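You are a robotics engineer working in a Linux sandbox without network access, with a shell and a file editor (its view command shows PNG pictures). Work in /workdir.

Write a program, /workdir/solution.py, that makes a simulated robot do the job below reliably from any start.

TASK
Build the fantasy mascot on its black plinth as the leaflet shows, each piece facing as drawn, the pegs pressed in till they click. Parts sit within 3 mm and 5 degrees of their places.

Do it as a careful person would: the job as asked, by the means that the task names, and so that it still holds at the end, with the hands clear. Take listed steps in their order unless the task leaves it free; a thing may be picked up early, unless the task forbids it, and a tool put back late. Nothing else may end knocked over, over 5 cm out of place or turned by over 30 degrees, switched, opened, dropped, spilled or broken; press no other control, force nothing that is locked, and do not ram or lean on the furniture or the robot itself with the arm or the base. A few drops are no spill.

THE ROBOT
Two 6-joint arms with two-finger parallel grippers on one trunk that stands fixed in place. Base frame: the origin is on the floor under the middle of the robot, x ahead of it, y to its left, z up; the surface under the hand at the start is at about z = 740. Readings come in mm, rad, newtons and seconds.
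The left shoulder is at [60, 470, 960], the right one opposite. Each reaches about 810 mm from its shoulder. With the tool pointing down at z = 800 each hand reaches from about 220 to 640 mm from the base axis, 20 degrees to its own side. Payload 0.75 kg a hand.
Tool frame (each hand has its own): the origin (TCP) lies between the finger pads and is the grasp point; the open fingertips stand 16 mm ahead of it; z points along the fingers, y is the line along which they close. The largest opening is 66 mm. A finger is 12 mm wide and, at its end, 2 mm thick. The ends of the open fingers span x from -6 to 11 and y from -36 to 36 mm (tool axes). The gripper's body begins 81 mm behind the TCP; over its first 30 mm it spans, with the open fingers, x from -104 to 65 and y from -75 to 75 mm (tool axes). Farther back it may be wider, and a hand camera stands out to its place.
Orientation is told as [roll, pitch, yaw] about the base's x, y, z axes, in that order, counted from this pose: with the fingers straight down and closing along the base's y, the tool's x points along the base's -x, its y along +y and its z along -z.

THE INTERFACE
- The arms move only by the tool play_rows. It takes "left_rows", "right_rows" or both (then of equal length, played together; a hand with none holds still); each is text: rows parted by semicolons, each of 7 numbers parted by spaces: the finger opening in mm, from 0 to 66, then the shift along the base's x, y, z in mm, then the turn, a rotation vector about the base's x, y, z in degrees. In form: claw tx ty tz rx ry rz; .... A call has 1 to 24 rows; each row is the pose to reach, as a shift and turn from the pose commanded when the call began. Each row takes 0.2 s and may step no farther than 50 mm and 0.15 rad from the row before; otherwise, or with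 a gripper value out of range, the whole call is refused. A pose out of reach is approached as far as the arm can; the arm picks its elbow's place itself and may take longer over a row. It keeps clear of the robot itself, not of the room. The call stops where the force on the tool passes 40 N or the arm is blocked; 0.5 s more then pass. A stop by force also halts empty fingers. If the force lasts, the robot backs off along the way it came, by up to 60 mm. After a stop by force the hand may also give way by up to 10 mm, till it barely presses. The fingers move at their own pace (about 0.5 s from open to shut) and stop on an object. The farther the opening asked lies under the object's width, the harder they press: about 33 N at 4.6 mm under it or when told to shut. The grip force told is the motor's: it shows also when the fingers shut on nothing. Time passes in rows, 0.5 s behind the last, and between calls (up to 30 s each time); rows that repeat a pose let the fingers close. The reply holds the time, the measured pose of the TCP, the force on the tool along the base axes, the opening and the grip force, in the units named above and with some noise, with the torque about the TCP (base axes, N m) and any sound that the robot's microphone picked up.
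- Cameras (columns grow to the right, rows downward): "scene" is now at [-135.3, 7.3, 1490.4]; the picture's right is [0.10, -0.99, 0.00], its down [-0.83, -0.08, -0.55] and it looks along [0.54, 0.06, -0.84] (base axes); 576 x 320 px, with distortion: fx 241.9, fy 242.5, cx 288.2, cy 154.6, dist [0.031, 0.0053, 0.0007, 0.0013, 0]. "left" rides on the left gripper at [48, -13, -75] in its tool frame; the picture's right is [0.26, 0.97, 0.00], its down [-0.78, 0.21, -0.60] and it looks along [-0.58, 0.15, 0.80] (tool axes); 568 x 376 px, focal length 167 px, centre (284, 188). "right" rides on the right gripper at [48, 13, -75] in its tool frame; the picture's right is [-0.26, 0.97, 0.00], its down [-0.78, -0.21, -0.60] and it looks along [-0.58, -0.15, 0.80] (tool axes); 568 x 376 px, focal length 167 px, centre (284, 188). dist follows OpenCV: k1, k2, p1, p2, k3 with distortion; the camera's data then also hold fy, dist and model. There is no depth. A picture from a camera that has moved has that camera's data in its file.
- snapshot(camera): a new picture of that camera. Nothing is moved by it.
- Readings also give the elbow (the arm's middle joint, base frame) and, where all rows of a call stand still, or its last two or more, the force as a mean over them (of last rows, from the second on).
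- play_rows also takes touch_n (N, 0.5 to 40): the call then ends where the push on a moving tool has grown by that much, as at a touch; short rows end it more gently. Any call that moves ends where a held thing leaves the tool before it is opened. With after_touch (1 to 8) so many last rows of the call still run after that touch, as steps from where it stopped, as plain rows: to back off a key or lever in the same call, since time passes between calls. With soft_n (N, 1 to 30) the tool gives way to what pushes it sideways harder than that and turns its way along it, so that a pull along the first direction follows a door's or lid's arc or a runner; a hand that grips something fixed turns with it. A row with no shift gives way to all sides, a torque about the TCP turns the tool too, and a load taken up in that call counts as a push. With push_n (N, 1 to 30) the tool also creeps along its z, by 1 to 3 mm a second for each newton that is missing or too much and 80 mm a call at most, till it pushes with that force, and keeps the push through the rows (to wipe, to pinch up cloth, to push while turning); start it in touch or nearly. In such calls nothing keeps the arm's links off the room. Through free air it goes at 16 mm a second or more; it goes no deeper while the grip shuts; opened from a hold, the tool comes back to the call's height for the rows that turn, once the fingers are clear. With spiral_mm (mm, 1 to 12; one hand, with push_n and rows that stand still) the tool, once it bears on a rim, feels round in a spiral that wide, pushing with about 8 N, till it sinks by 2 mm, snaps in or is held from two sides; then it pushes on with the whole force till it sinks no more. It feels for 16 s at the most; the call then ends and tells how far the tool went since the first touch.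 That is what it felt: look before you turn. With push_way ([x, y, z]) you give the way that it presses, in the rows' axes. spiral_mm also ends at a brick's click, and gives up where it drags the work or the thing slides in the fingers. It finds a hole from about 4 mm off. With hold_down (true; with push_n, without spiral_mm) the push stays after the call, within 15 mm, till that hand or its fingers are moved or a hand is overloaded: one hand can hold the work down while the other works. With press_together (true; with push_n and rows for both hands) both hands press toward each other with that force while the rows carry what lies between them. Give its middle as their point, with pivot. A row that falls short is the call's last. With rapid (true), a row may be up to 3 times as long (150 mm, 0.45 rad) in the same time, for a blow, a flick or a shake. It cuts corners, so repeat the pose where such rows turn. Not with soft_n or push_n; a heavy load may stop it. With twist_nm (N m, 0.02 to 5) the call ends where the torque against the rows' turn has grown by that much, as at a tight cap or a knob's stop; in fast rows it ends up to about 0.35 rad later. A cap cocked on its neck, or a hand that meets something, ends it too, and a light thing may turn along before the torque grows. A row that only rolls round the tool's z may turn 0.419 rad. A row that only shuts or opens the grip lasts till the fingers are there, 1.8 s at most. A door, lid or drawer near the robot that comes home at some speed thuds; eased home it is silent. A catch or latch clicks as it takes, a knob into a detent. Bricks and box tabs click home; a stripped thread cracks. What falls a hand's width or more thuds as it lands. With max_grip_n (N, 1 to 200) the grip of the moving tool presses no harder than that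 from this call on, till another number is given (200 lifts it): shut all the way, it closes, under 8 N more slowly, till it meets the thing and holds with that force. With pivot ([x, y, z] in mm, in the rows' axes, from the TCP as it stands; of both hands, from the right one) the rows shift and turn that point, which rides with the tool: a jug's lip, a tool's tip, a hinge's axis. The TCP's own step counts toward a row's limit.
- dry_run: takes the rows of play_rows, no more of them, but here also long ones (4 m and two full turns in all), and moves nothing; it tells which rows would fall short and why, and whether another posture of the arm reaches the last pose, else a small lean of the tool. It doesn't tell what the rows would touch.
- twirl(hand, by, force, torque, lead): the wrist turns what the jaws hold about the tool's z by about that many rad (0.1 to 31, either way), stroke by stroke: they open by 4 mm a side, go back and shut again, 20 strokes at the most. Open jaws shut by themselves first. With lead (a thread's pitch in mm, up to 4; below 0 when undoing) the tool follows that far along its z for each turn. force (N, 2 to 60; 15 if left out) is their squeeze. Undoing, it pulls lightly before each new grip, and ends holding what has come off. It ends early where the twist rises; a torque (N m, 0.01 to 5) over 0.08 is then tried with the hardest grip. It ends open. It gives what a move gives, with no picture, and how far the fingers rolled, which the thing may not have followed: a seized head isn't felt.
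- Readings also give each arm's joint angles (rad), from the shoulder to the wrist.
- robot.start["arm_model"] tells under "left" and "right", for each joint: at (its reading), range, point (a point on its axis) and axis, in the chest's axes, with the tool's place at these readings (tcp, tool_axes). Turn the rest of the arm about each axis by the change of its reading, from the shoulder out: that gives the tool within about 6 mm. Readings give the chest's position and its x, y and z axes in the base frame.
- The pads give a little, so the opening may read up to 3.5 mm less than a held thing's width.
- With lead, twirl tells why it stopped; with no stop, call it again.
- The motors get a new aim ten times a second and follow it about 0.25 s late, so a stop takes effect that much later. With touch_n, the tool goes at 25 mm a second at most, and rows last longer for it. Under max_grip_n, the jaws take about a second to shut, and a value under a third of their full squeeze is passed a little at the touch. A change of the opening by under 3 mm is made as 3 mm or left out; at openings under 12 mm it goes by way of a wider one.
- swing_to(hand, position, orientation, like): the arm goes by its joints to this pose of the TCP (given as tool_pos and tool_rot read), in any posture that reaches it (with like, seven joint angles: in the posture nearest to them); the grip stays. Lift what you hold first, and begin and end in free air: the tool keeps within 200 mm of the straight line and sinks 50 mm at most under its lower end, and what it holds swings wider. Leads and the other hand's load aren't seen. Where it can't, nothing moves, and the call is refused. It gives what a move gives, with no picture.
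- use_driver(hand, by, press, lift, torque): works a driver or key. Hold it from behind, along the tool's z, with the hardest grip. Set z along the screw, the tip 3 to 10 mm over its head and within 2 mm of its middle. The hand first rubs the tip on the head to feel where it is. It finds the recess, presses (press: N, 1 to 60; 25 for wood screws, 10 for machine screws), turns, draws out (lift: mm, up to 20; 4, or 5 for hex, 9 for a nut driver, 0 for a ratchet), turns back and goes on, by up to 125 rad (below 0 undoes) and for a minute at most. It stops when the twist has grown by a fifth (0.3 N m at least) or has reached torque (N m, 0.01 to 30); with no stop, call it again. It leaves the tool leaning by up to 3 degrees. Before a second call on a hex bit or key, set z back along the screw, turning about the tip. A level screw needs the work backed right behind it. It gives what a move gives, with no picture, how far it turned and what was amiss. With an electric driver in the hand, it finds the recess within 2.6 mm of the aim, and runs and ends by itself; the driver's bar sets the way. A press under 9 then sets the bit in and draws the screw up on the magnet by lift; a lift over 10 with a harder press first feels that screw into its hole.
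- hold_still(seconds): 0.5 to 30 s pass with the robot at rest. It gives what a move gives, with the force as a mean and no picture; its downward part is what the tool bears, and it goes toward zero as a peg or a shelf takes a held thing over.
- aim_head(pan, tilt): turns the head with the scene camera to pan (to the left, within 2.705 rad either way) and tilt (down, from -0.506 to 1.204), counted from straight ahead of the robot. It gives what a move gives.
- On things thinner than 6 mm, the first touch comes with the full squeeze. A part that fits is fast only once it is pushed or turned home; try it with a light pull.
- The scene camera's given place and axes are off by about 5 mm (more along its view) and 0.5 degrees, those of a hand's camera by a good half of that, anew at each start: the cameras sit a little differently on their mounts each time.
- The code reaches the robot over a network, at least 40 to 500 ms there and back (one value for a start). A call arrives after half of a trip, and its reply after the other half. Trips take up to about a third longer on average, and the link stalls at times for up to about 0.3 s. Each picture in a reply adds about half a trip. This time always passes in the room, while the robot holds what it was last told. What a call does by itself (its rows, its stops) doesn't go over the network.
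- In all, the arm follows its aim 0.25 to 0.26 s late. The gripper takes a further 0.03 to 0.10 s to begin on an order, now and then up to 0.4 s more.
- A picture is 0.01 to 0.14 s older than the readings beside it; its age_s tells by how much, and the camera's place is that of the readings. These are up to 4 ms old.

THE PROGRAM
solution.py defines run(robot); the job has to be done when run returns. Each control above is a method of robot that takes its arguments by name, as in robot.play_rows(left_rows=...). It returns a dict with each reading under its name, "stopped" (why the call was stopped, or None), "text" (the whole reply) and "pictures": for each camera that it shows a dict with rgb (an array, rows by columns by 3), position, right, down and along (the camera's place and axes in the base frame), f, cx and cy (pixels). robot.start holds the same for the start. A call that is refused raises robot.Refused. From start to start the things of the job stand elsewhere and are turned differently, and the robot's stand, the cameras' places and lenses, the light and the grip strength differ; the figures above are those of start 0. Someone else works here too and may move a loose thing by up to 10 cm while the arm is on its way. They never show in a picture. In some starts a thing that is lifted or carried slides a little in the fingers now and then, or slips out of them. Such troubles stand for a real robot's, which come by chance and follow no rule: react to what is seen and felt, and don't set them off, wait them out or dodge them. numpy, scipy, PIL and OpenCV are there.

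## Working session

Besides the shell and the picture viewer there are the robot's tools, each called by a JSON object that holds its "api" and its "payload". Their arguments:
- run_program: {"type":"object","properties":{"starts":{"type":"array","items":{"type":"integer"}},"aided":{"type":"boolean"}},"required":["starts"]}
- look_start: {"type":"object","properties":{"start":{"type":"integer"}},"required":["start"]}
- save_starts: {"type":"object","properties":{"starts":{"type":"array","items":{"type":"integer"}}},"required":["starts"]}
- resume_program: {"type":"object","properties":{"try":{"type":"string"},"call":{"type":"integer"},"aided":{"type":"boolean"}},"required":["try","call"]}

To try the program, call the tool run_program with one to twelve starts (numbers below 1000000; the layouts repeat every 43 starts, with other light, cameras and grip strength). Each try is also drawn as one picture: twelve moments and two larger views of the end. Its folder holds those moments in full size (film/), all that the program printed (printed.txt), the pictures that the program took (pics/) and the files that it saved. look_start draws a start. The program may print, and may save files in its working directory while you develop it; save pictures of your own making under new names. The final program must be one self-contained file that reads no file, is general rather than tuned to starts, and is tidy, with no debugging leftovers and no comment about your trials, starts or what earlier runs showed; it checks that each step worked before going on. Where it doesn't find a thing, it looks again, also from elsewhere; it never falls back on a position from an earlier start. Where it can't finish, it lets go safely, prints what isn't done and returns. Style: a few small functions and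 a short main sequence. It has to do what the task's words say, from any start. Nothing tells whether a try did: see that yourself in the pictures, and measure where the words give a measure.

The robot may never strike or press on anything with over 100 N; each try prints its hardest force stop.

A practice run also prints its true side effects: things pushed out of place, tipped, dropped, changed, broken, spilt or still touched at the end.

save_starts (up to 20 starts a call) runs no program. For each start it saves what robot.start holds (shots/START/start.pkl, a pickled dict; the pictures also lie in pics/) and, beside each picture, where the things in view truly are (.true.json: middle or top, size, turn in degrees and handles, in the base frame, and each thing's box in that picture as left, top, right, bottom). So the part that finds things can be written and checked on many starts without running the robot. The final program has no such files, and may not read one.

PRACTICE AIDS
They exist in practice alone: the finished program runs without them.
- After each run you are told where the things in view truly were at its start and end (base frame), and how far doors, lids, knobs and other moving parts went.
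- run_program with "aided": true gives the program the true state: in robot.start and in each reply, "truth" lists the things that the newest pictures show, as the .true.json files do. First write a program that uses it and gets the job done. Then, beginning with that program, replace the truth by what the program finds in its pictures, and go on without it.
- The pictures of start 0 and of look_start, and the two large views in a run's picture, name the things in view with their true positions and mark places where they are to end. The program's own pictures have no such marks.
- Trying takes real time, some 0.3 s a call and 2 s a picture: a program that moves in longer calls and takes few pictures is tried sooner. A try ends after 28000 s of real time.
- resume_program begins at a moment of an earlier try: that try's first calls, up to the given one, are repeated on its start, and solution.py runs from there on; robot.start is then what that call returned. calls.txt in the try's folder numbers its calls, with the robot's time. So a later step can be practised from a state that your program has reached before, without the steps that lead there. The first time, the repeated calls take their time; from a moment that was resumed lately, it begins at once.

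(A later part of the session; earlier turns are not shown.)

View /workdir/runs/039_start0/film.png

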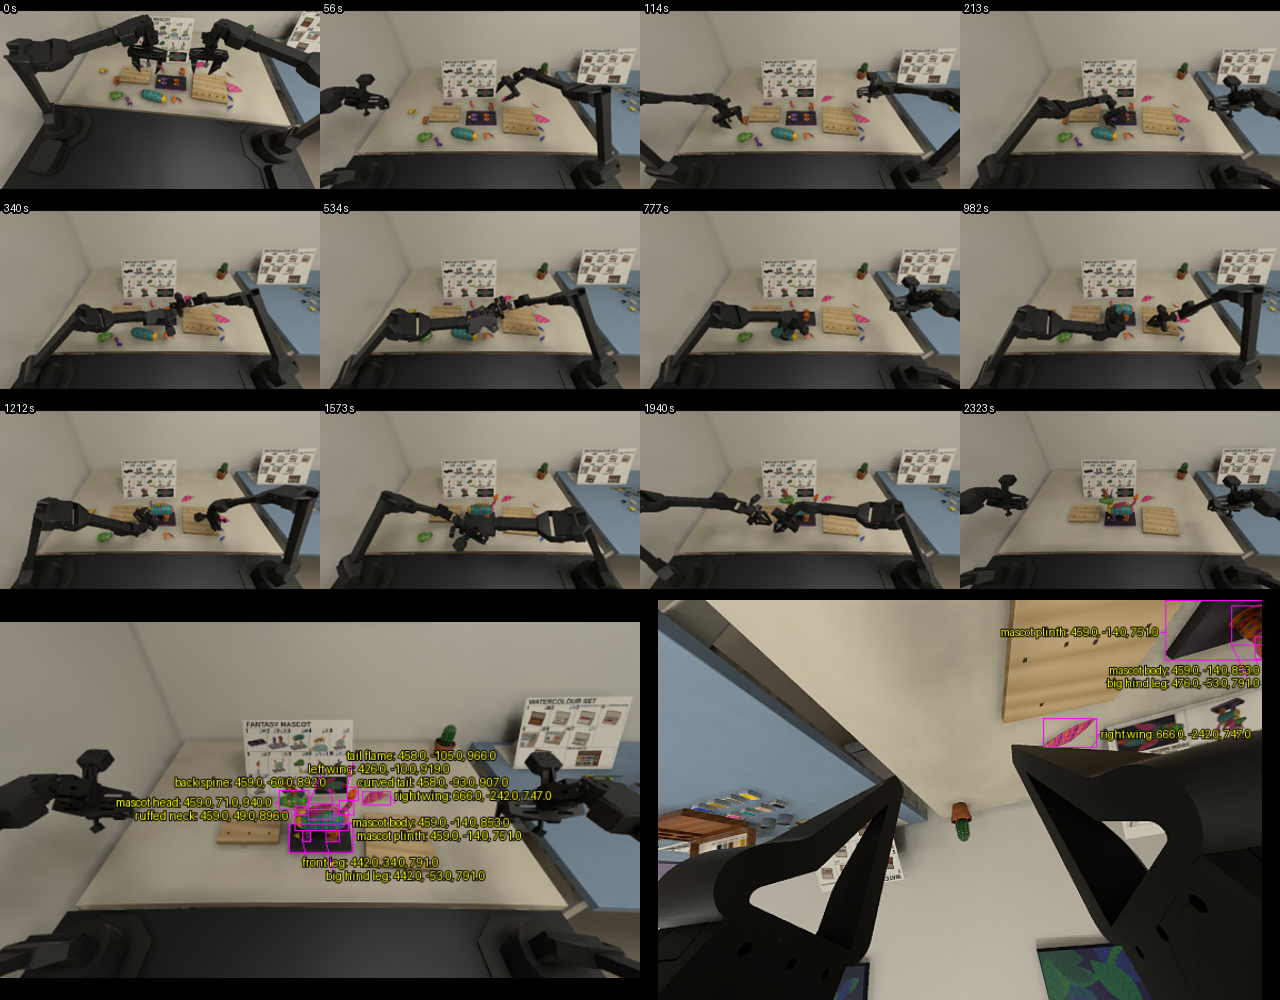

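```bash
cd /workdir
grep -E "PLAN|PRESSED|SEAT|CUT|TROUBLE|ANEW|POKE" runs/039_start32/say.txt | sed -E 's/ to plinth.*//; s/ z \[.*wedge/ wedge/; s/ mm \[/ [/; s/ yaw.*//; s/\(the readings.*//' | grep -v -E "PRESSED.* 1$" | cut -c1-125 | head -120
```

```text
[228 44] PLAN hind leg (42, 17, 0) left 1 cost 4.5 at [-2.  0. 48.] wedge 0.03 hind leg [566.4 437.6 746. ]
[272 46] TROUBLE 188 the fingers missed the hind leg ['fill', 'place', 'bring', 'hand_over', 'take_hold']
[350 53] SEAT hind leg clicks 1 True [-0.2 -0.  -0.3] [ 0.2 -0.   0.4] deg [41.8 17.  -0.3]
[350 59] PLAN front leg (-44, 17, 0) right 1 cost 6.1 at [-0.  3. 25.] wedge 0.04 front leg [402.7  37.4 747.1]
[440 66] SEAT front leg clicks 1 True [ 0.3  0.2 -0.2] [ 0.1 -0.3 -0.4] deg [-43.7  17.2  -0.2]
[440 70] PLAN hind leg (42, -17, 0) left 1 cost 5.4 at [-2.  0. 48.] wedge 0.03 hind leg [343.7  67.5 747.9]
[532 77] SEAT hind leg clicks 1 True [ 0.2 -0.1 -0.3] [-0.2 -0.2 -0.2] deg [ 42.2 -17.1  -0.3]
[532 78] PLAN front leg (-44, -17, 0) left 1 cost 6.2 at [-5.  0.  4.] wedge -0.01 front leg [443.3 460.6 746.3]
[607 88] SEAT front leg clicks 1 True [ 1.2 -0.  -1. ] [ 0.5 -0.7  0.4] deg [-42.8 -17.   -1. ]
[607 89] PLAN body (0.5, 0, 87.1) left 0 cost 4.3 at [-4. -0.  2.] wedge -0.01 body [360.1 244.8 771.1]
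[738 194] TROUBLE 395 the body or its seat is not to be seen ['fill', 'place', 'insert']
[867 236]   PRESSED 20.0 of 20 [ 0.4  0.2 -1.1] [ 1.5 -1.  15. ] 0.0 0
[871 240] SEAT body clicks 0 True [-0.5 -0.5 -1.9] [ 0.1 -0.4 -0.4] deg [-0.  -0.5 85.2]
[871 248] PLAN spine (27.5, 0, 39.6) right 0 cost 1.1 at [-2.  0. 20.] wedge 0.10 spine [ 393.7 -285.3  766.7]
[894 250] TROUBLE 438 the spine is not where it was ['fill', 'place', 'fetch', 'pick', 'come_to']
[912 253] PLAN spine (27.5, 0, 39.6) left 0 cost 3.4 at [ 3. -0. 21.] wedge 0.05 spine [ 395.4 -153.6  767.3]
[934 253] TROUBLE 459 the spine sticks in the rack ['fill', 'place', 'fetch', 'pick', 'draw_out']
[950 257] PLAN spine (27.5, 0, 39.6) right 0 cost 3.6 at [ 2.  0. 18.] wedge 0.08 spine [ 393.3 -327.6  767.2]
[956 257] TROUBLE 469 the spine is not where it was ['fill', 'place', 'fetch', 'pick', 'come_to']
[970 268] PLAN spine (27.5, 0, 39.6) left 0 cost 6.0 at [ 6.  0. 19.] wedge 0.03 spine [ 394.6 -153.7  770.2]
[999 269] CUT ['stopped in row 4 (left hand): the force on the tool passed its limit at 40 N 
[1003 269] CUT ['stopped in row 6 (left hand): the force on the tool passed its limit at 40 N 
[1004 269] TROUBLE 495 the arm was stopped ['fill', 'place', 'insert', 'travel', 'follow']
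[1009 269] CUT ['stopped in row 4 (left hand): the force on the tool passed its limit at 40 N 
[1011 269] CUT ['stopped in row 4 (left hand): the force on the tool passed its limit at 40 N 
[1014 269] CUT ['stopped in row 5 (left hand): the force on the tool passed its limit at 40 N 
[1016 269] CUT ['stopped in row 4 (left hand): the force on the tool passed its limit at 40 N 
[1020 269] CUT ['stopped in row 5 (left hand): the held thing left the tool; the commanded pose is now the measured one']
[1021 269] TROUBLE 508 the spine slipped out of the fingers ['fill', 'place', 'insert', 'travel', 'follow', 'check_hold']
[1042 285] PLAN spine (27.5, 0, 39.6) right 0 cost 6.2 at [-4.  0. 11.] wedge -0.05 spine [ 404.7 -127.4  769. ]
[1212 343]   PRESSED 18.0 of 18 [-0.4  0.1 -1.4] [ 6.4  4.3 16. ] 0.0 0
[1216 344] SEAT spine clicks 0 True [-0.   0.1  1.3] [ 0.2 -0.6 -1.3] deg [27.5  0.1 40.9]
[1216 345]   ANEW left cost 1.8 at [ 1.  7. 12.] wedge 0.21
[1255 346] SEAT spine clicks 1 True [-0.1  0.1 -0.1] [ 0.5 -0.4 -0.3] deg [27.4  0.1 39.5]
[1255 357] PLAN spine (-10.5, 0, 37.4) right 0 cost 1.2 at [-2.  0. 20.] wedge 0.10 spine [ 394.  -286.5  767.1]
[1270 357] TROUBLE 611 the spine is not where it was ['fill', 'place', 'fetch', 'pick', 'come_to']
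[1297 369] PLAN spine (-10.5, 0, 37.4) right 0 cost 4.7 at [ 4.  0. 19.] wedge 0.05 spine [ 395.  -194.6  767.8]
[1312 370] TROUBLE 629 the spine is not where it was ['fill', 'place', 'fetch', 'pick', 'come_to']
[1333 390] PLAN spine (-10.5, 0, 37.4) right 0 cost 7.4 at [ 1. -0. 18.] wedge 0.09 spine [ 396.2 -301.3  768. ]
[1375 390] TROUBLE 657 the spine sticks in the rack ['fill', 'place', 'fetch', 'pick', 'draw_out']
[1388 409] PLAN spine (-10.5, 0, 37.4) right 2 cost 8.0 at [ 5.  0. 18.] wedge 0.04 spine [ 396.3 -326.9  767.5]
[1412 410] TROUBLE 668 the spine is not where it was ['fill', 'place', 'fetch', 'pick', 'come_to']
[1432 430] PLAN spine (-10.5, 0, 37.4) right 0 cost 8.5 at [-0.  0. 14.] wedge -0.01 spine [ 398.4 -258.8  767.4]
[1557 449] SEAT spine clicks 1 True [-0.5 -0.  -0.3] [ 0.3  1.1 -1.3] deg [-11.   -0.   37.1]
[1557 462] PLAN spine (-29.5, 0, 34.6) right 0 cost 1.8 at [-2.  0. 20.] wedge 0.10 spine [ 394.7 -299.5  767.9]
[1627 465] TROUBLE 772 the spine slipped out of the fingers ['fill', 'place', 'insert', 'lower_in', 'glide', 'follow', 'check
[1635 465] CUT ['stopped in row 4 (right hand): the held thing left the tool; the commanded pose is now the measured one']
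[1663 467] SEAT spine clicks 0 True [-0.1 -0.1  1.4] [ 0.2 -0.7 -1.2] deg [-29.6  -0.1  36. ]
[1663 468]   ANEW left cost 3.8 at [ 1. -2. 20.] wedge 0.19
[1695 469] SEAT spine clicks 1 True [ 0.3  0.  -0. ] [-0.2 -0.5  0.3] deg [-29.2   0.   34.6]
[1695 472] PLAN spine (8.5, 0, 39) right 0 cost 2.7 at [-0.  0. 18.] wedge 0.04 spine [ 396.3 -241.   767.6]
[1701 473] TROUBLE 814 the spine is not where it was ['fill', 'place', 'fetch', 'pick', 'come_to']
[1725 481] PLAN spine (8.5, 0, 39) right 0 cost 6.1 at [-0.  0. 18.] wedge 0.04 spine [ 404.1 -169.   768.6]
[1861 503] SEAT spine clicks 1 True [ 0.  -0.  -0.1] [-0.3  0.   0.1] deg [ 8.5 -0.  38.9]
[1861 505] PLAN spine (46.5, 0, 36.3) right 0 cost 4.6 at [ 2.  0. 10.] wedge -0.03 spine [ 405.6 -211.5  769.5]
[1926 511]   PRESSED 18.0 of 18 [-0.6 -0.9 -0.6] [ 3.7  3.9 16. ] 0.0 0
[1930 511] SEAT spine clicks 0 True [-0.2  0.2  1.3] [ 0.5 -0.1  2.6] deg [46.3  0.2 37.6]
[1930 513]   ANEW right cost 4.5 at [ 2.  0. 25.] wedge 0.13
[1967 516] SEAT spine clicks 1 True [ 1.2 -0.6 -0.4] [-0.5 -0.6  1.4] deg [47.7 -0.6 35.9]
[1967 517] PLAN tail (66.5, 0, 29.7) left 1 cost 5.4 at [25.  3. 57.] wedge 0.12 tail [592.8 291.1 746.2]
[2049 534] SEAT tail clicks 1 True [-0.9 -0.1  0.2] [0.5 0.2 0.1] deg [65.6 -0.1 29.9]
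[2049 537] PLAN flame (23.9, 0, 64.7) right 2 cost 7.3 at [ 0.  0. 14.] wedge -0.01 flame [ 291.6 -212.1  744.5]
[2064 538] TROUBLE 1008 the flame is not where it was ['fill', 'place', 'fetch', 'pick', 'come_to']
[2086 545] PLAN flame (23.9, 0, 64.7) right 2 cost 11.9 at [ 1.  2. 17.] wedge 0.07 flame [ 342.6 -151.2  744.5]
[2191 554]   PRESSED 12.0 of 20 [ 0.7 -0.4 -1.1] [-0.5  0.2  8.6] -1.0 0
[2195 554] SEAT flame clicks 0 True [-0.3 -0.3  1.9] [-0.4 -0.7 -0.5] deg [23.6 -0.3 66.6]
[2195 555]   ANEW right cost 1.1 at [-0.  0. 38.] wedge 0.25
[2211 557] TROUBLE 1087 the flame is not where it was ['fill', 'press_again', 'press_anew', 'come_to']
[2232 560] SEAT flame clicks 0 True [ 0.4 -1.1  2.2] [ 0.  -0.2 -0.9] deg [24.3 -1.1 66.9]
[2232 560]   ANEW right cost 2.6 at [ 5.  0. 29.] wedge 0.20
[2260 561] SEAT flame clicks 1 True [ 0.6 -0.2  0.1] [ 0.4 -1.2  1.6] deg [24.5 -0.2 64.8]
[2260 562] PLAN neck (-57.5, 0, 30.7) left 0 cost 2.2 at [-9. -2. 36.] wedge 0.47 neck [453.4 408.7 756.3]
[2287 564] TROUBLE 1134 the neck or its seat is not to be seen ['fill', 'place', 'insert']
[2318 567] TROUBLE 1146 the neck or its seat is not to be seen ['fill', 'place', 'insert']
[2367 578] SEAT neck clicks 0 False [0. 0. 0.] [ 0.  0. -0.] deg [-57.5  -0.   30.7]
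[2381 581] PLAN neck (-57.5, 0, 30.7) left 0 cost 4.2 at [-10.  -1.  37.] wedge 0.31 neck [306.9 186.9 754.9]
[2453 592]   PRESSED 20.0 of 34 [ 0.2  2.5 -2.2] [ 3.6 -3.8 15.8] 0.0 0
[2457 593] SEAT neck clicks 0 True [-1.2 -0.2  1.2] [ 0.1 -0.   0.5] deg [-58.7  -0.2  31.9]
[2457 594]   ANEW left cost 1.9 at [-9.  2. 35.] wedge 0.62
[2501 596] SEAT neck clicks 1 True [-0.3  0.4  0.2] [ 0.4 -0.3  0. ] deg [-57.8   0.4  30.9]
[2501 597] PLAN head (-28.1, 0, 58.6) left 0 cost 1.9 at [18.  0. -6.] wedge -0.11 head [329.1 483.6 759.9]
[2570 601]   PRESSED 16.0 of 15 [ 0.9  1.7 -1.3] [-14.3   6.1   8.3] 0.0 0
[2575 601] SEAT head clicks 0 True [-0.2 -1.5  1.8] [ 0.9 -0.   1.5] deg [-28.3  -1.5  60.4]
[2575 601]   POKE left (16.4, 0) cost 0.1 at [16. -2. 32.] wedge 0.00
[2614 603] SEAT head clicks 1 True [-0.8 -1.3  0.2] [ 0.2 -0.1  1.4] deg [-28.9  -1.3  58.8]
[2614 606] PLAN right horn (5.5, 10, 23) left 0 cost 4.2 at [-1. -1. 15.] wedge -0.01 right horn [366.3   4.5 744.8]
[2638 607] TROUBLE 1326 the fingers missed the right horn ['fill', 'place', 'fetch', 'pick', 'take_hold']
[2653 610] PLAN right horn (5.5, 10, 23) left 0 cost 5.9 at [-0. -3. 10.] wedge -0.03 right horn [366.7   4.7 744.8]
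[2703 614]   PRESSED 16.0 of 19 [ 3.1  3.9 -1.4] [ 0.6  0.4 12.7] 0.0 0
[2707 614] SEAT right horn clicks 0 True [0.1 0.4 1. ] [0.7 0.2 1.8] deg [ 5.6 10.4 24. ]
[2707 615]   ANEW left cost 1.3 at [ 3.  3. 19.] wedge 0.20
[2731 616]   PRESSED 16.0 of 29 [ 2.4  5.3 -2.2] [-5.7  2.9 12.9] 0.0 0
[2735 617] SEAT right horn clicks 0 True [0.2 0.2 1.1] [-1.4 -1.5 -1.9] deg [ 5.7 10.2 24.1]
[2735 617]   ANEW left cost 2.5 at [-3.  6. 30.] wedge 0.15
[2766 618]   PRESSED 16.0 of 27 [ 2.5  3.5 -1.6] [ 4.7 -4.2 12.6] 0.0 0
[2770 618] SEAT right horn clicks 0 True [-1.4  1.   1. ] [1.3 0.8 0.3] deg [ 4.1 11.  24. ]
[2770 619]   ANEW left cost 2.6 at [-3.  9. 34.] wedge 0.20
[2793 620]   PRESSED 14.0 of 29 [ 2.5  3.6 -2. ] [-3.3  2.4 10.6] 0.0 0
[2797 620] SEAT right horn clicks 0 True [1.4 0.9 1.2] [-0.1 -0.8 -0.3] deg [ 6.9 10.9 24.2]
[2797 621]   ANEW left cost 3.4 at [-3.  1. 20.] wedge 0.25
[2821 621]   PRESSED 18.0 of 31 [ 2.9  4.6 -1.5] [ 0.2  1.7 15. ] 0.0 0
[2825 621] SEAT right horn clicks 0 True [ 1.6  0.4 -0.4] [-0.5  2.8 -1.4] deg [ 7.1 10.4 22.6]
[2825 622] PLAN left horn (5.5, -10, 23) right 1 cost 4.7 at [ 1. -3.  3.] wedge 0.01 left horn [ 332.7 -376.9  740.5]
[2923 630] SEAT left horn clicks 1 True [ 0.3 -0.3 -0.4] [-0.2  0.1 -0.2] deg [  5.8 -10.3  22.6]
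[2923 633] PLAN left ear (29.3, -12, 23.7) right 1 cost 4.5 at [  0.   0. -10.] wedge 0.00 left ear [ 287.7 -127.6  745.1]
[3017 641] SEAT left ear clicks 1 True [2.2 0.1 0.1] [ 0.7 -0.2  1.2] deg [ 31.5 -11.9  23.8]
[3017 642] PLAN right ear (29.3, 12, 23.7) right 1 cost 6.0 at [  0.   0. -10.] wedge 0.00 right ear [356.3 -70.4 742.2]
[3099 651] SEAT right ear clicks 1 True [ 1.9  0.1 -0.1] [-0.1 -0.5  1.5] deg [31.2 12.1 23.6]
[3099 661] PLAN left wing (-20, -17, 32.4) right 1 cost 9.7 at [ 12. -16.  52.] wedge -0.01 left wing [ 601.  -340.3  752.6]
[3167 672] TROUBLE 1657 the fingers missed the left wing ['fill', 'place', 'bring', 'hand_over', 'take_hold']
[3218 682] CUT ['stopped in row 4 (right hand): the force on the tool passed its limit at 46 N 
[3367 725]   PRESSED 20.0 of 21 [-3.7  0.  -0.9] [-1.5  6.5 11.4] 0.40000000000000036 0
[3372 727] SEAT left wing clicks 0 True [-0.3  0.4  3.4] [ 2.4 -0.5 -3.3] deg [-20.3 -16.6  35.8]
[3372 728]   ANEW left cost 6.2 at [ 17. -13.  62.] wedge 0.32
[3384 730] CUT ["right hand out of reach, approached as far as the arm can: row 7 (row 7: the arm would meet the robot's body
[3419 731] TROUBLE 1765 the fingers missed the left wing ['fill', 'press_again', 'press_anew', 'take_hold']
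[3445 737] SEAT left wing clicks 0 True [-0.2  0.3  2.3] [ 0.5 -0.1  1.1] deg [-20.2 -16.7  34.7]
[3445 738]   ANEW left cost 7.9 at [ 4. -6. 43.] wedge 0.04
[3472 739] TROUBLE 1790 the fingers missed the left wing ['fill', 'press_again', 'press_anew', 'take_hold']
[3489 742] SEAT left wing clicks 0 True [-1.9  3.3  1.9] [2.3 0.3 1. ] deg [-21.9 -13.7  34.3]
```

```bash
cd /workdir; wc -l src/*.py; ls runs | tail -8
```

```text
    87 src/a_geo.py
   117 src/b_parts.py
   138 src/c_model.py
   123 src/d_compare.py
    60 src/e_kin.py
    85 src/f_arm.py
    91 src/g_world.py
   157 src/h_view.py
   165 src/i_find.py
   255 src/k_move.py
    70 src/l_survey.py
   253 src/m_search.py
    92 src/n_grasp.py
   132 src/o_plan.py
   223 src/p_hands.py
   252 src/q_seat.py
   174 src/r_main.py
  2474 total
035_start0
035_start19
036_start0
036_start19
037_start0
038_start0
039_start0
039_start32
```

```bash
cd /workdir; cat src/q_seat.py src/r_main.py
```

```text
# ---------------------------------------------------------------- seating a piece


def depth_of(kind):
    """How deep a piece's joint goes."""
    pegs = part_of(kind).get('pegs')
    return -pegs[0][3] if pegs else 12


def joint_of(kind):
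    return np.array(JOINTS.get(kind, (0, 0, 0)), float)


def assembly(world):
    return [world.plinth] + [thing for thing in world.things if thing.seated]


def hosts_of(world, seat):
    """The things to go by in seating a piece."""
    legs = [thing for thing in assembly(world) if seat.kind == 'body' and thing.kind.endswith('leg')]
    return [host_of(world, seat)] + legs


def showing(obstacles, cameras, things, joint, reach):
    """How large the things' surfaces within about a reach of a joint show in cameras."""
    points = np.vstack([thing.points(2.) for thing in things])
    normals = np.vstack([cloud(thing.kind, 2.)[1] @ thing.T[:3, :3].T for thing in things])
    worth = norm(normals) / (reach ** 2 + norm(points - joint) ** 2) ** 2
    chosen = RANDOM.choice(len(points), 24, p=worth / worth.sum())
    points, normals = points[chosen], unit(normals[chosen])
    x, y, z = np.moveaxis(apply(inv(cameras), points), -1, 0)
    rays, steps = unit(cameras[:, None, :3, 3] - points), np.cumsum(np.linspace(4, 9, 16))
    sizes = np.maximum((rays * normals).sum(-1), 0) * (np.abs(y + .58 * z) < .5 * z) * (np.abs(x) < 1.6 * z) * (130 / z) ** 2
    i, j = np.nonzero(sizes)
    lines = (points + 3 * normals)[j, None] + rays[i, j, None] * steps[:, None]
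    sizes[i, j] *= obstacles.gaps(np.dstack([lines, np.tile(1.5 + steps / 25, (len(i), 1))]), 1) > 0
    return sizes.mean(1)


def watch(world, arm, groups, joint, views):
    """A picture that shows groups of things round a joint well, from another side than the given views; None if there is no way."""
    obstacles = Obstacles(world, [], [arm.other])
    q, sight = viewpoints(obstacles, arm, joint + 5 * UP, (115, 190), .1, 4000)
    q, sight = q[:250], sight[:250]
    cameras = chain(arm.side, q)[0] @ arm.lens
    costs = .02 * effort(q, arm.q) + sum(1.5 * (sight @ unit(joint - view.C[:3, 3])) ** 2 for view in views)
    for things, reach in product(groups, (15, 70)):
        costs -= .5 * np.log(showing(obstacles, cameras, things, joint, reach) + .01)
    for i in np.argsort(costs)[:6]:
        way = route(obstacles, arm, q[i])
        if way is not None:
            say('  watch', len(q), costs[i].round(1), sight[i].round(2))  # DEV
            arm.trim = np.zeros(6)
            with suppress(Stopped):
                follow({arm: way}, still=True)
            return snapshot(world, arm.name)


def is_level(thing):
    return thing.kind in ('plinth', 'body')


def spread_of(host):
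    return 2, (.001, .001, .01) if is_level(host) else .015


def move_mascot(world, moved, before):
    """Lets the rest of the mascot follow parts that have moved; small ones tell nothing of its turn."""
    T = moved[0].T
    move = pose(spin(2, turn_of(T[:3, :3] @ before[:3, :3].T)[2] * is_level(moved[0])), T[:3, 3]) @ shift(*-before[:3, 3])
    for other in assembly(world):
        if other not in moved:
            other.T = move @ other.T


def match_host(world, host, views):
    before = host.T
    found = match(host, views, (1.5, .005), spread_of(host), shift(*host.middle), [12, 12, 1, 0, 0, .1])
    move_mascot(world, [host], before)
    return found


def measure(world, thing, hosts, views):
    """Fits a piece and what it goes on to views. Tells whether both match; if not, their poses are kept."""
    holder, pair = holder_of(world), [thing] + hosts
    for again in (False, True):
        before = [each.T for each in pair]
        result = fit([[thing], hosts], views, [(2, .04), spread_of(hosts[0])], (2, 1.4, 1, 1, .7, .7, .7), (1.2, .004))
        say('  measure', result.misfit, result.pixels, 'piece', change(before[0], thing.T), 'host', change(before[1], hosts[0].T))  # DEV
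        found = matched(result, .48 if again else .38)
        if found.all():
            move_mascot(world, hosts + [thing], before[1])
            break
        for each, T in zip(pair, before):
            each.T = T
        if again or result.pixels.min() < 120:
            break
        if not found[1]:
            match_host(world, hosts[0], views)
        if not found[0]:
            match(thing, views, (1.2, .004), (2.5, .1), *leeway(holder, thing))
    if holder:
        holder.grip = inv(holder.tool) @ thing.T
    return found.all()


def sight_joint(world, thing, seat, views, arms):
    """Measures a piece against its seat, with a new picture by each of the arms in turn till both match."""
    hosts, joint = hosts_of(world, seat), apply(goal_of(world, seat), joint_of(seat.kind)) + 4 * UP
    for arm in arms:
        view = watch(world, arm, [[thing], hosts], joint, [view for view in views if view.arm is arm])
        views += [view] if view else []
        if len(views) > 2 and measure(world, thing, hosts, views):
            return True
    return False


def pushing(arm, point, force):
    """By how much the aims must lead the joints for the hand to push at a point with a force."""
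    return jacobian(arm.side, arm.q, point)[:3].T @ force / 1000 / STIFFNESS


def offset_of(thing, goal):
    """Where the end of a piece's joint is, from where it belongs, and how the piece is turned."""
    T, tip = inv(goal) @ thing.T, joint_of(thing.kind) - depth_of(thing.kind) * UP
    return apply(T, tip) - tip, turn_of(T[:3, :3])


def line_up(arm, goal, height):
    """Steers the held piece to a height over a pose."""
    for count in range(7):
        off, turned = offset_of(arm.load, goal)
        say('    off', off.round(2), np.degrees(turned).round(1))  # DEV
        if norm(off[:2]) < .5 + .1 * count and abs(off[2] - height) < 2.2 and norm(turned) < .02:
            break
        steer(arm, goal @ shift(z=height) @ inv(arm.grip))


def entered(thing, goal):
    off = offset_of(thing, goal)[0]
    return off[2] < depth_of(thing.kind) - 3 and norm(off[:2]) < 2.5


def lower_in(arm, goal):
    """Lowers the held piece toward a pose, and again if the arm strayed. Tells whether it went in."""
    depth = depth_of(arm.load.kind)
    for _ in range(2):
        line_up(arm, goal, depth + 4)
        glide(arm, goal @ shift(z=.45 * depth) @ inv(arm.grip), pace=.12)
        off = offset_of(arm.load, goal)[0]
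        say('  in?', entered(arm.load, goal), off.round(1), arm.force)  # DEV
        if entered(arm.load, goal):
            return True
        glide(arm, shift(z=depth + 6 - off[2]) @ arm.tool, pace=.2, still=True)
        if norm(off[:2]) < .8:
            break
    return False


def insert(world, arm, seat):
    """Puts the held piece's joint into its seat."""
    thing, depth, goal, clicks = arm.load, depth_of(seat.kind), goal_of(world, seat), world.clicks
    q = joints_for(arm.side, goal @ pose(p=np.outer([depth + 12, 0], UP)) @ inv(arm.grip))
    make_room(world, arm, *q)
    travel(world, arm, q[0], still=True)
    for attempt in range(7):
        check_hold(arm)
        if not sight_joint(world, thing, seat, [snapshot(world, arm.name)], [arm.other] * 4):
            raise Trouble('the %s or its seat is not to be seen' % seat.kind)
        goal = goal_of(world, seat)
        if lower_in(arm, goal @ pose(p=spin(2, 2.4 * attempt)[0] * .3 * attempt)):
            glide(arm, goal @ shift(z=1) @ inv(arm.grip), pace=.15, still=True)
            say('  down', *offset_of(thing, goal))  # DEV
            measure(world, thing, hosts_of(world, seat), both_views(world))
            say('  seen', *offset_of(thing, goal_of(world, seat)))  # DEV
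            if world.clicks > clicks or entered(thing, goal_of(world, seat)):
                thing.seated = True
                return
            glide(arm, shift(z=depth + 8) @ arm.tool, pace=.2, still=True)
    raise Trouble('the %s did not find its hole' % seat.kind)


def press(arm, T, point, most):
    """Pushes down from the tool's pose T, harder and harder, till it clicks or the fingers begin to slide."""
    rest, clicks, opening = resting_aim(arm, joints_for(arm.side, T)), arm.world.clicks, arm.opening
    for force in np.r_[5, 9, 12:most + 1:2]:
        reply = play({arm: np.linspace(arm.aim, rest + pushing(arm, point, -force * UP), 3)[1:]}, rest=0)
        if force < 10:
            start = arm.tool
        moved = apply(arm.tool @ inv(start), point) - point
        say('    press', force, moved.round(1), np.degrees(turn_of(arm.tool[:3, :3] @ T[:3, :3].T)).round(1), arm.force, arm.opening)  # DEV
        if cut_short(reply):
            arm.resync()
        if cut_short(reply) or arm.world.clicks > clicks or norm(moved * [1, 1, 1.7]) > 4.5 or arm.opening < opening - .6:
            break
    say('  PRESSED', force, 'of', round(most), moved.round(1), arm.force, arm.opening - opening, arm.world.clicks - clicks)  # DEV
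    play({arm: np.linspace(arm.aim, resting_aim(arm, arm.q), 4)[1:]})


def release(world, arm):
    let_go(arm, crowding(Obstacles(world, [arm.load]), arm, held(arm), arm.load.T)[1][0])


def press_held(world, arm, seat):
    """Presses the held piece in, as hard as its grasp will bear."""
    goal = goal_of(world, seat)
    T = goal @ shift(z=offset_of(arm.load, goal)[0][2]) @ inv(arm.grip)
    press(arm, T, apply(arm.tool, np.array([PAD_MIDDLE, 0, 8])), np.clip(20 + 45 * arm.grasp.wedge[0], 12, 34))


def best_of(options):
    """The arm with the best of its grasps, and that grasp."""
    arm = min(options, key=lambda arm: options[arm].cost.min(initial=np.inf))
    if not len(options[arm].cost):
        raise Trouble('no hand can get at the piece')
    return arm, options[arm].take([options[arm].cost.argmin()])


def press_anew(world, thing, seat, tried):
    """Takes a piece that stands loose in its seat where it widens under the fingers, and presses again."""
    grasps, obstacles = unlike(grasps_of(thing.kind), tried), Obstacles(world, [thing])
    grasps = grasps.plus((np.clip(.3 - grasps.wedge, 0, .6) / .15) ** 2)
    arm, grasp = best_of({arm: seatable(obstacles, arm, thing.kind, grasps, thing.T, 200) for arm in world.arms})
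    say('  ANEW', arm.name, tell(grasp))  # DEV
    tried.append(grasp.G[0])
    come_to(world, arm, thing, grasp)
    take_hold(arm, thing, grasp)
    fit_load(arm, [snapshot(world, arm.name)])
    press_held(world, arm, seat)
    release(world, arm)


def poke(world, thing, spot):
    """Presses on top of a piece with the shut fingertips."""
    points = cloud(thing.kind, 1.)[0]
    top = points[norm(points[:, :2] - spot) < 6, 2].max()
    R = Rotation.random(3000, RANDOM).as_matrix()
    R = R[R[:, 2, 2] < -.5]
    G = pose(R, np.c_[np.tile(spot, (len(R), 1)), top + np.abs(R[:, 2, :2]) @ [6, 2]]) @ shift(-PAD_MIDDLE, 0, -16)
    pokes, obstacles = Grasps(G, *np.zeros((3, len(G))), 3 + 3 * R[:, 2, 2]), Obstacles(world, [thing])
    options = {arm: pokes.plus(strain(arm, pokes, thing.T)).varied(60) for arm in world.arms}
    arm, way = best_of({arm: found.plus(crowding(obstacles, arm, found, thing.T)[0]) for arm, found in options.items()})
    say('  POKE', arm.name, spot, tell(way))  # DEV
    T, arm.claw = thing.T @ way.G[0], 0.
    q = joints_for(arm.side, shift(z=RISE) @ T)
    make_room(world, arm, q)
    travel(world, arm, q)
    for height in (8, 6):
        steer(arm, shift(z=height) @ T)
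    glide(arm, T, pace=.1)
    press(arm, T, apply(T, np.array([PAD_MIDDLE, 0, 16])), 30)
    glide(arm, shift(z=RISE) @ T)
# ---------------------------------------------------------------- the job


class Job:
    """A seat that is being filled: the piece for it, the grasps tried so far and the clicks heard before."""

    def __init__(self, world, seat):
        self.seat, self.thing, self.tried, self.clicks = seat, None, [], world.clicks
        self.presses = self.mishaps = 0


def survey(world):
    overview(world)
    sightings = calibrate_arms(world)
    views = sweep(world)
    world.leaflet, world.racks = find_leaflet(views, world.leaflet)[0], find_racks(views)
    world.widen(np.vstack(world.decks()))
    take_stock(world, views + [sighting.view for sighting in sightings])


def hardest(world, seats):
    """The seat that suffers most if the others are filled before it."""
    def drawback(seat, others):
        obstacles = Obstacles(world, coming=[Thing(other.kind, goal_of(world, other)) for other in others if other is not seat])
        return min(seatable(obstacles, arm, seat.kind, grasps_of(seat.kind), goal_of(world, seat), 100).cost.min(initial=50)
                   for arm in world.arms)
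    return seats[0] if len(seats) == 1 else max(seats, key=lambda seat: drawback(seat, seats) - drawback(seat, []))


def fetch(world, job):
    """Picks up a piece for a seat, and returns the arm that holds it."""
    seat, job.thing = job.seat, None
    plans = [(*plan, thing) for thing in world.things if thing.kind == seat.kind and not thing.seated
             for plan in plan_picks(world, thing, goal_of(world, seat), job.tried)]
    if not plans:
        raise Trouble('no %s can be picked up' % seat.kind)
    _, arm, grasp, hand_overs, job.thing = min(plans, key=lambda plan: plan[0])
    say('PLAN', seat.kind, seat.place, arm.name, hand_overs, tell(grasp), describe(job.thing))  # DEV
    job.tried.append(grasp.G[0])
    job.mishaps = 0
    pick(world, job.thing, arm, grasp)
    return arm


def place(world, job):
    """Brings a piece to its seat, puts it in and presses."""
    arm = bring(world, holder_of(world) or fetch(world, job), goal_of(world, job.seat))
    insert(world, arm, job.seat)
    if world.clicks == job.clicks:
        job.tried.append(inv(arm.grip))
        press_held(world, arm, job.seat)
    release(world, arm)


def press_again(world, job):
    spots, job.presses = SPOTS.get(job.seat.kind), job.presses + 1
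    if spots:
        poke(world, job.thing, spots[(job.presses - 1) % len(spots)])
    else:
        press_anew(world, job.thing, job.seat, job.tried)


def stands_in_seat(world, job):
    """Whether pictures show the piece in its seat."""
    thing, seat, last, views = job.thing, job.seat, job.thing.T, both_views(world)
    thing.T = goal_of(world, seat)
    seen = measure(world, thing, hosts_of(world, seat), views) or sight_joint(world, thing, seat, views, world.arms)
    say('SEAT', seat.kind, 'clicks', world.clicks - job.clicks, seen, change(goal_of(world, seat), thing.T), (inv(host_of(world, seat).T) @ thing.T)[:3, 3].round(1), 'to plinth', change(world.plinth.T, thing.T))  # DEV
    thing.seated = seen and entered(thing, goal_of(world, seat))
    if not seen:
        thing.T = last
    return thing.seated


def clear_hands(world, keep=False):
    """Lets go of what stands in the mascot, lays down or keeps what is carried, and takes the hands out of the way."""
    for arm in sorted(world.arms, key=lambda arm: arm.load is not None):
        with suppress(Trouble):
            if arm.load and (arm.load.seated or arm.load is arm.other.load):
                release(world, arm)
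            elif arm.load:
                glide(arm, shift(z=RISE) @ arm.tool, pace=.3)
        with suppress(Trouble):
            if arm.load and not keep:
                lay_down(world, arm)
        with suppress(Trouble):
            travel(world, arm, home(arm))


def views_of(world, place, distances):
    views, arms = [], [arm for arm in world.arms if not arm.load]
    for _ in range(3):
        view = look_at(world, arms, place, distances, [unit(place - view.C[:3, 3]) for view in views])
        views += [view] if view else []
    return views


def find_mascot(world):
    """Measures anew where the mascot stands."""
    anchor = [thing for thing in assembly(world) if is_level(thing)][-1]
    views = views_of(world, anchor.middle, (190, 260))
    if not match_host(world, anchor, views):
        before, world.plinth.T = world.plinth.T, find_plinth(views, world.plinth.T)[0]
        move_mascot(world, [world.plinth], before)
        if not match_host(world, anchor, views):
            moved, world.plinth.T = world.plinth.T, before
            move_mascot(world, [world.plinth], moved)


def find_again(world, thing):
    """Looks for a loose piece where it was last, and round that place."""
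    views = views_of(world, np.r_[thing.middle[:2], min(thing.middle[2], DECK)], (170, 230))
    if lowest_of(thing)[2] > DECK + 5 or not match(thing, views, (1.2, .004), (4, .1), *leeway(None, thing)):
        world.things.remove(thing)
        take_stock(world, views)


def recover(world, job):
    """Takes the hands out of the way and finds out how things stand."""
    thing, job.mishaps = job.thing, job.mishaps + 1
    near = thing and norm(thing.middle - apply(goal_of(world, job.seat), middle_of(thing.kind))) < 60
    clear_hands(world, job.mishaps < 2)
    if near:
        thing.seated = False
        find_mascot(world)
    if thing and not holder_of(world) and not (near and stands_in_seat(world, job)):
        job.thing = None
        find_again(world, thing)
    if lacking(world, job.seat.kind):
        take_stock(world, sweep(world))


def pressed_home(world, job):
    """Whether a piece that stands in its seat needs no more pressing."""
    return world.clicks > job.clicks or job.seat.kind == 'body'


def fill(world, seat):
    """Fills a seat; after a mishap it goes on from how things stand. Tells whether the piece is pressed home."""
    job = Job(world, seat)
    for _ in range(12):
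        try:
            if not (job.thing and job.thing.seated):
                place(world, job)
            elif pressed_home(world, job) or job.presses > 3:
                return pressed_home(world, job)
            else:
                press_again(world, job)
            if not stands_in_seat(world, job):
                raise Trouble('the %s is not in its seat' % seat.kind)
        except Trouble as trouble:
            trouble_dump(world, trouble)  # DEV
            with suppress(Trouble):
                recover(world, job)
            if 'picked up' in str(trouble) and _ > 0: break  # DEV
    clear_hands(world)  # DEV
    raise Trouble('the %s could not be fitted' % seat.kind)


def run(robot):
    robot = Spy(robot)  # DEV
    world = World(robot)
    survey(world)
    dump((world,), 'ck_survey_%d.pkl' % CLOCK[1])  # DEV
    say('FOUND', len(world.things) - 1, world.extent)  # DEV
    for _, step in groupby(SEATS, lambda seat: seat.kind.split()[-1]):
        seats = list(step)
        while seats:
            seat = hardest(world, seats)
            seats.remove(seat)
            if seat.host == 'plinth' or host_of(world, seat).seated:  # DEV
                with suppress(Trouble): fill(world, seat)  # DEV
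            dump((world,), 'ck%d_%d.pkl' % (len(assembly(world)) - 1, CLOCK[1]))  # DEV
    clear_hands(world)
```

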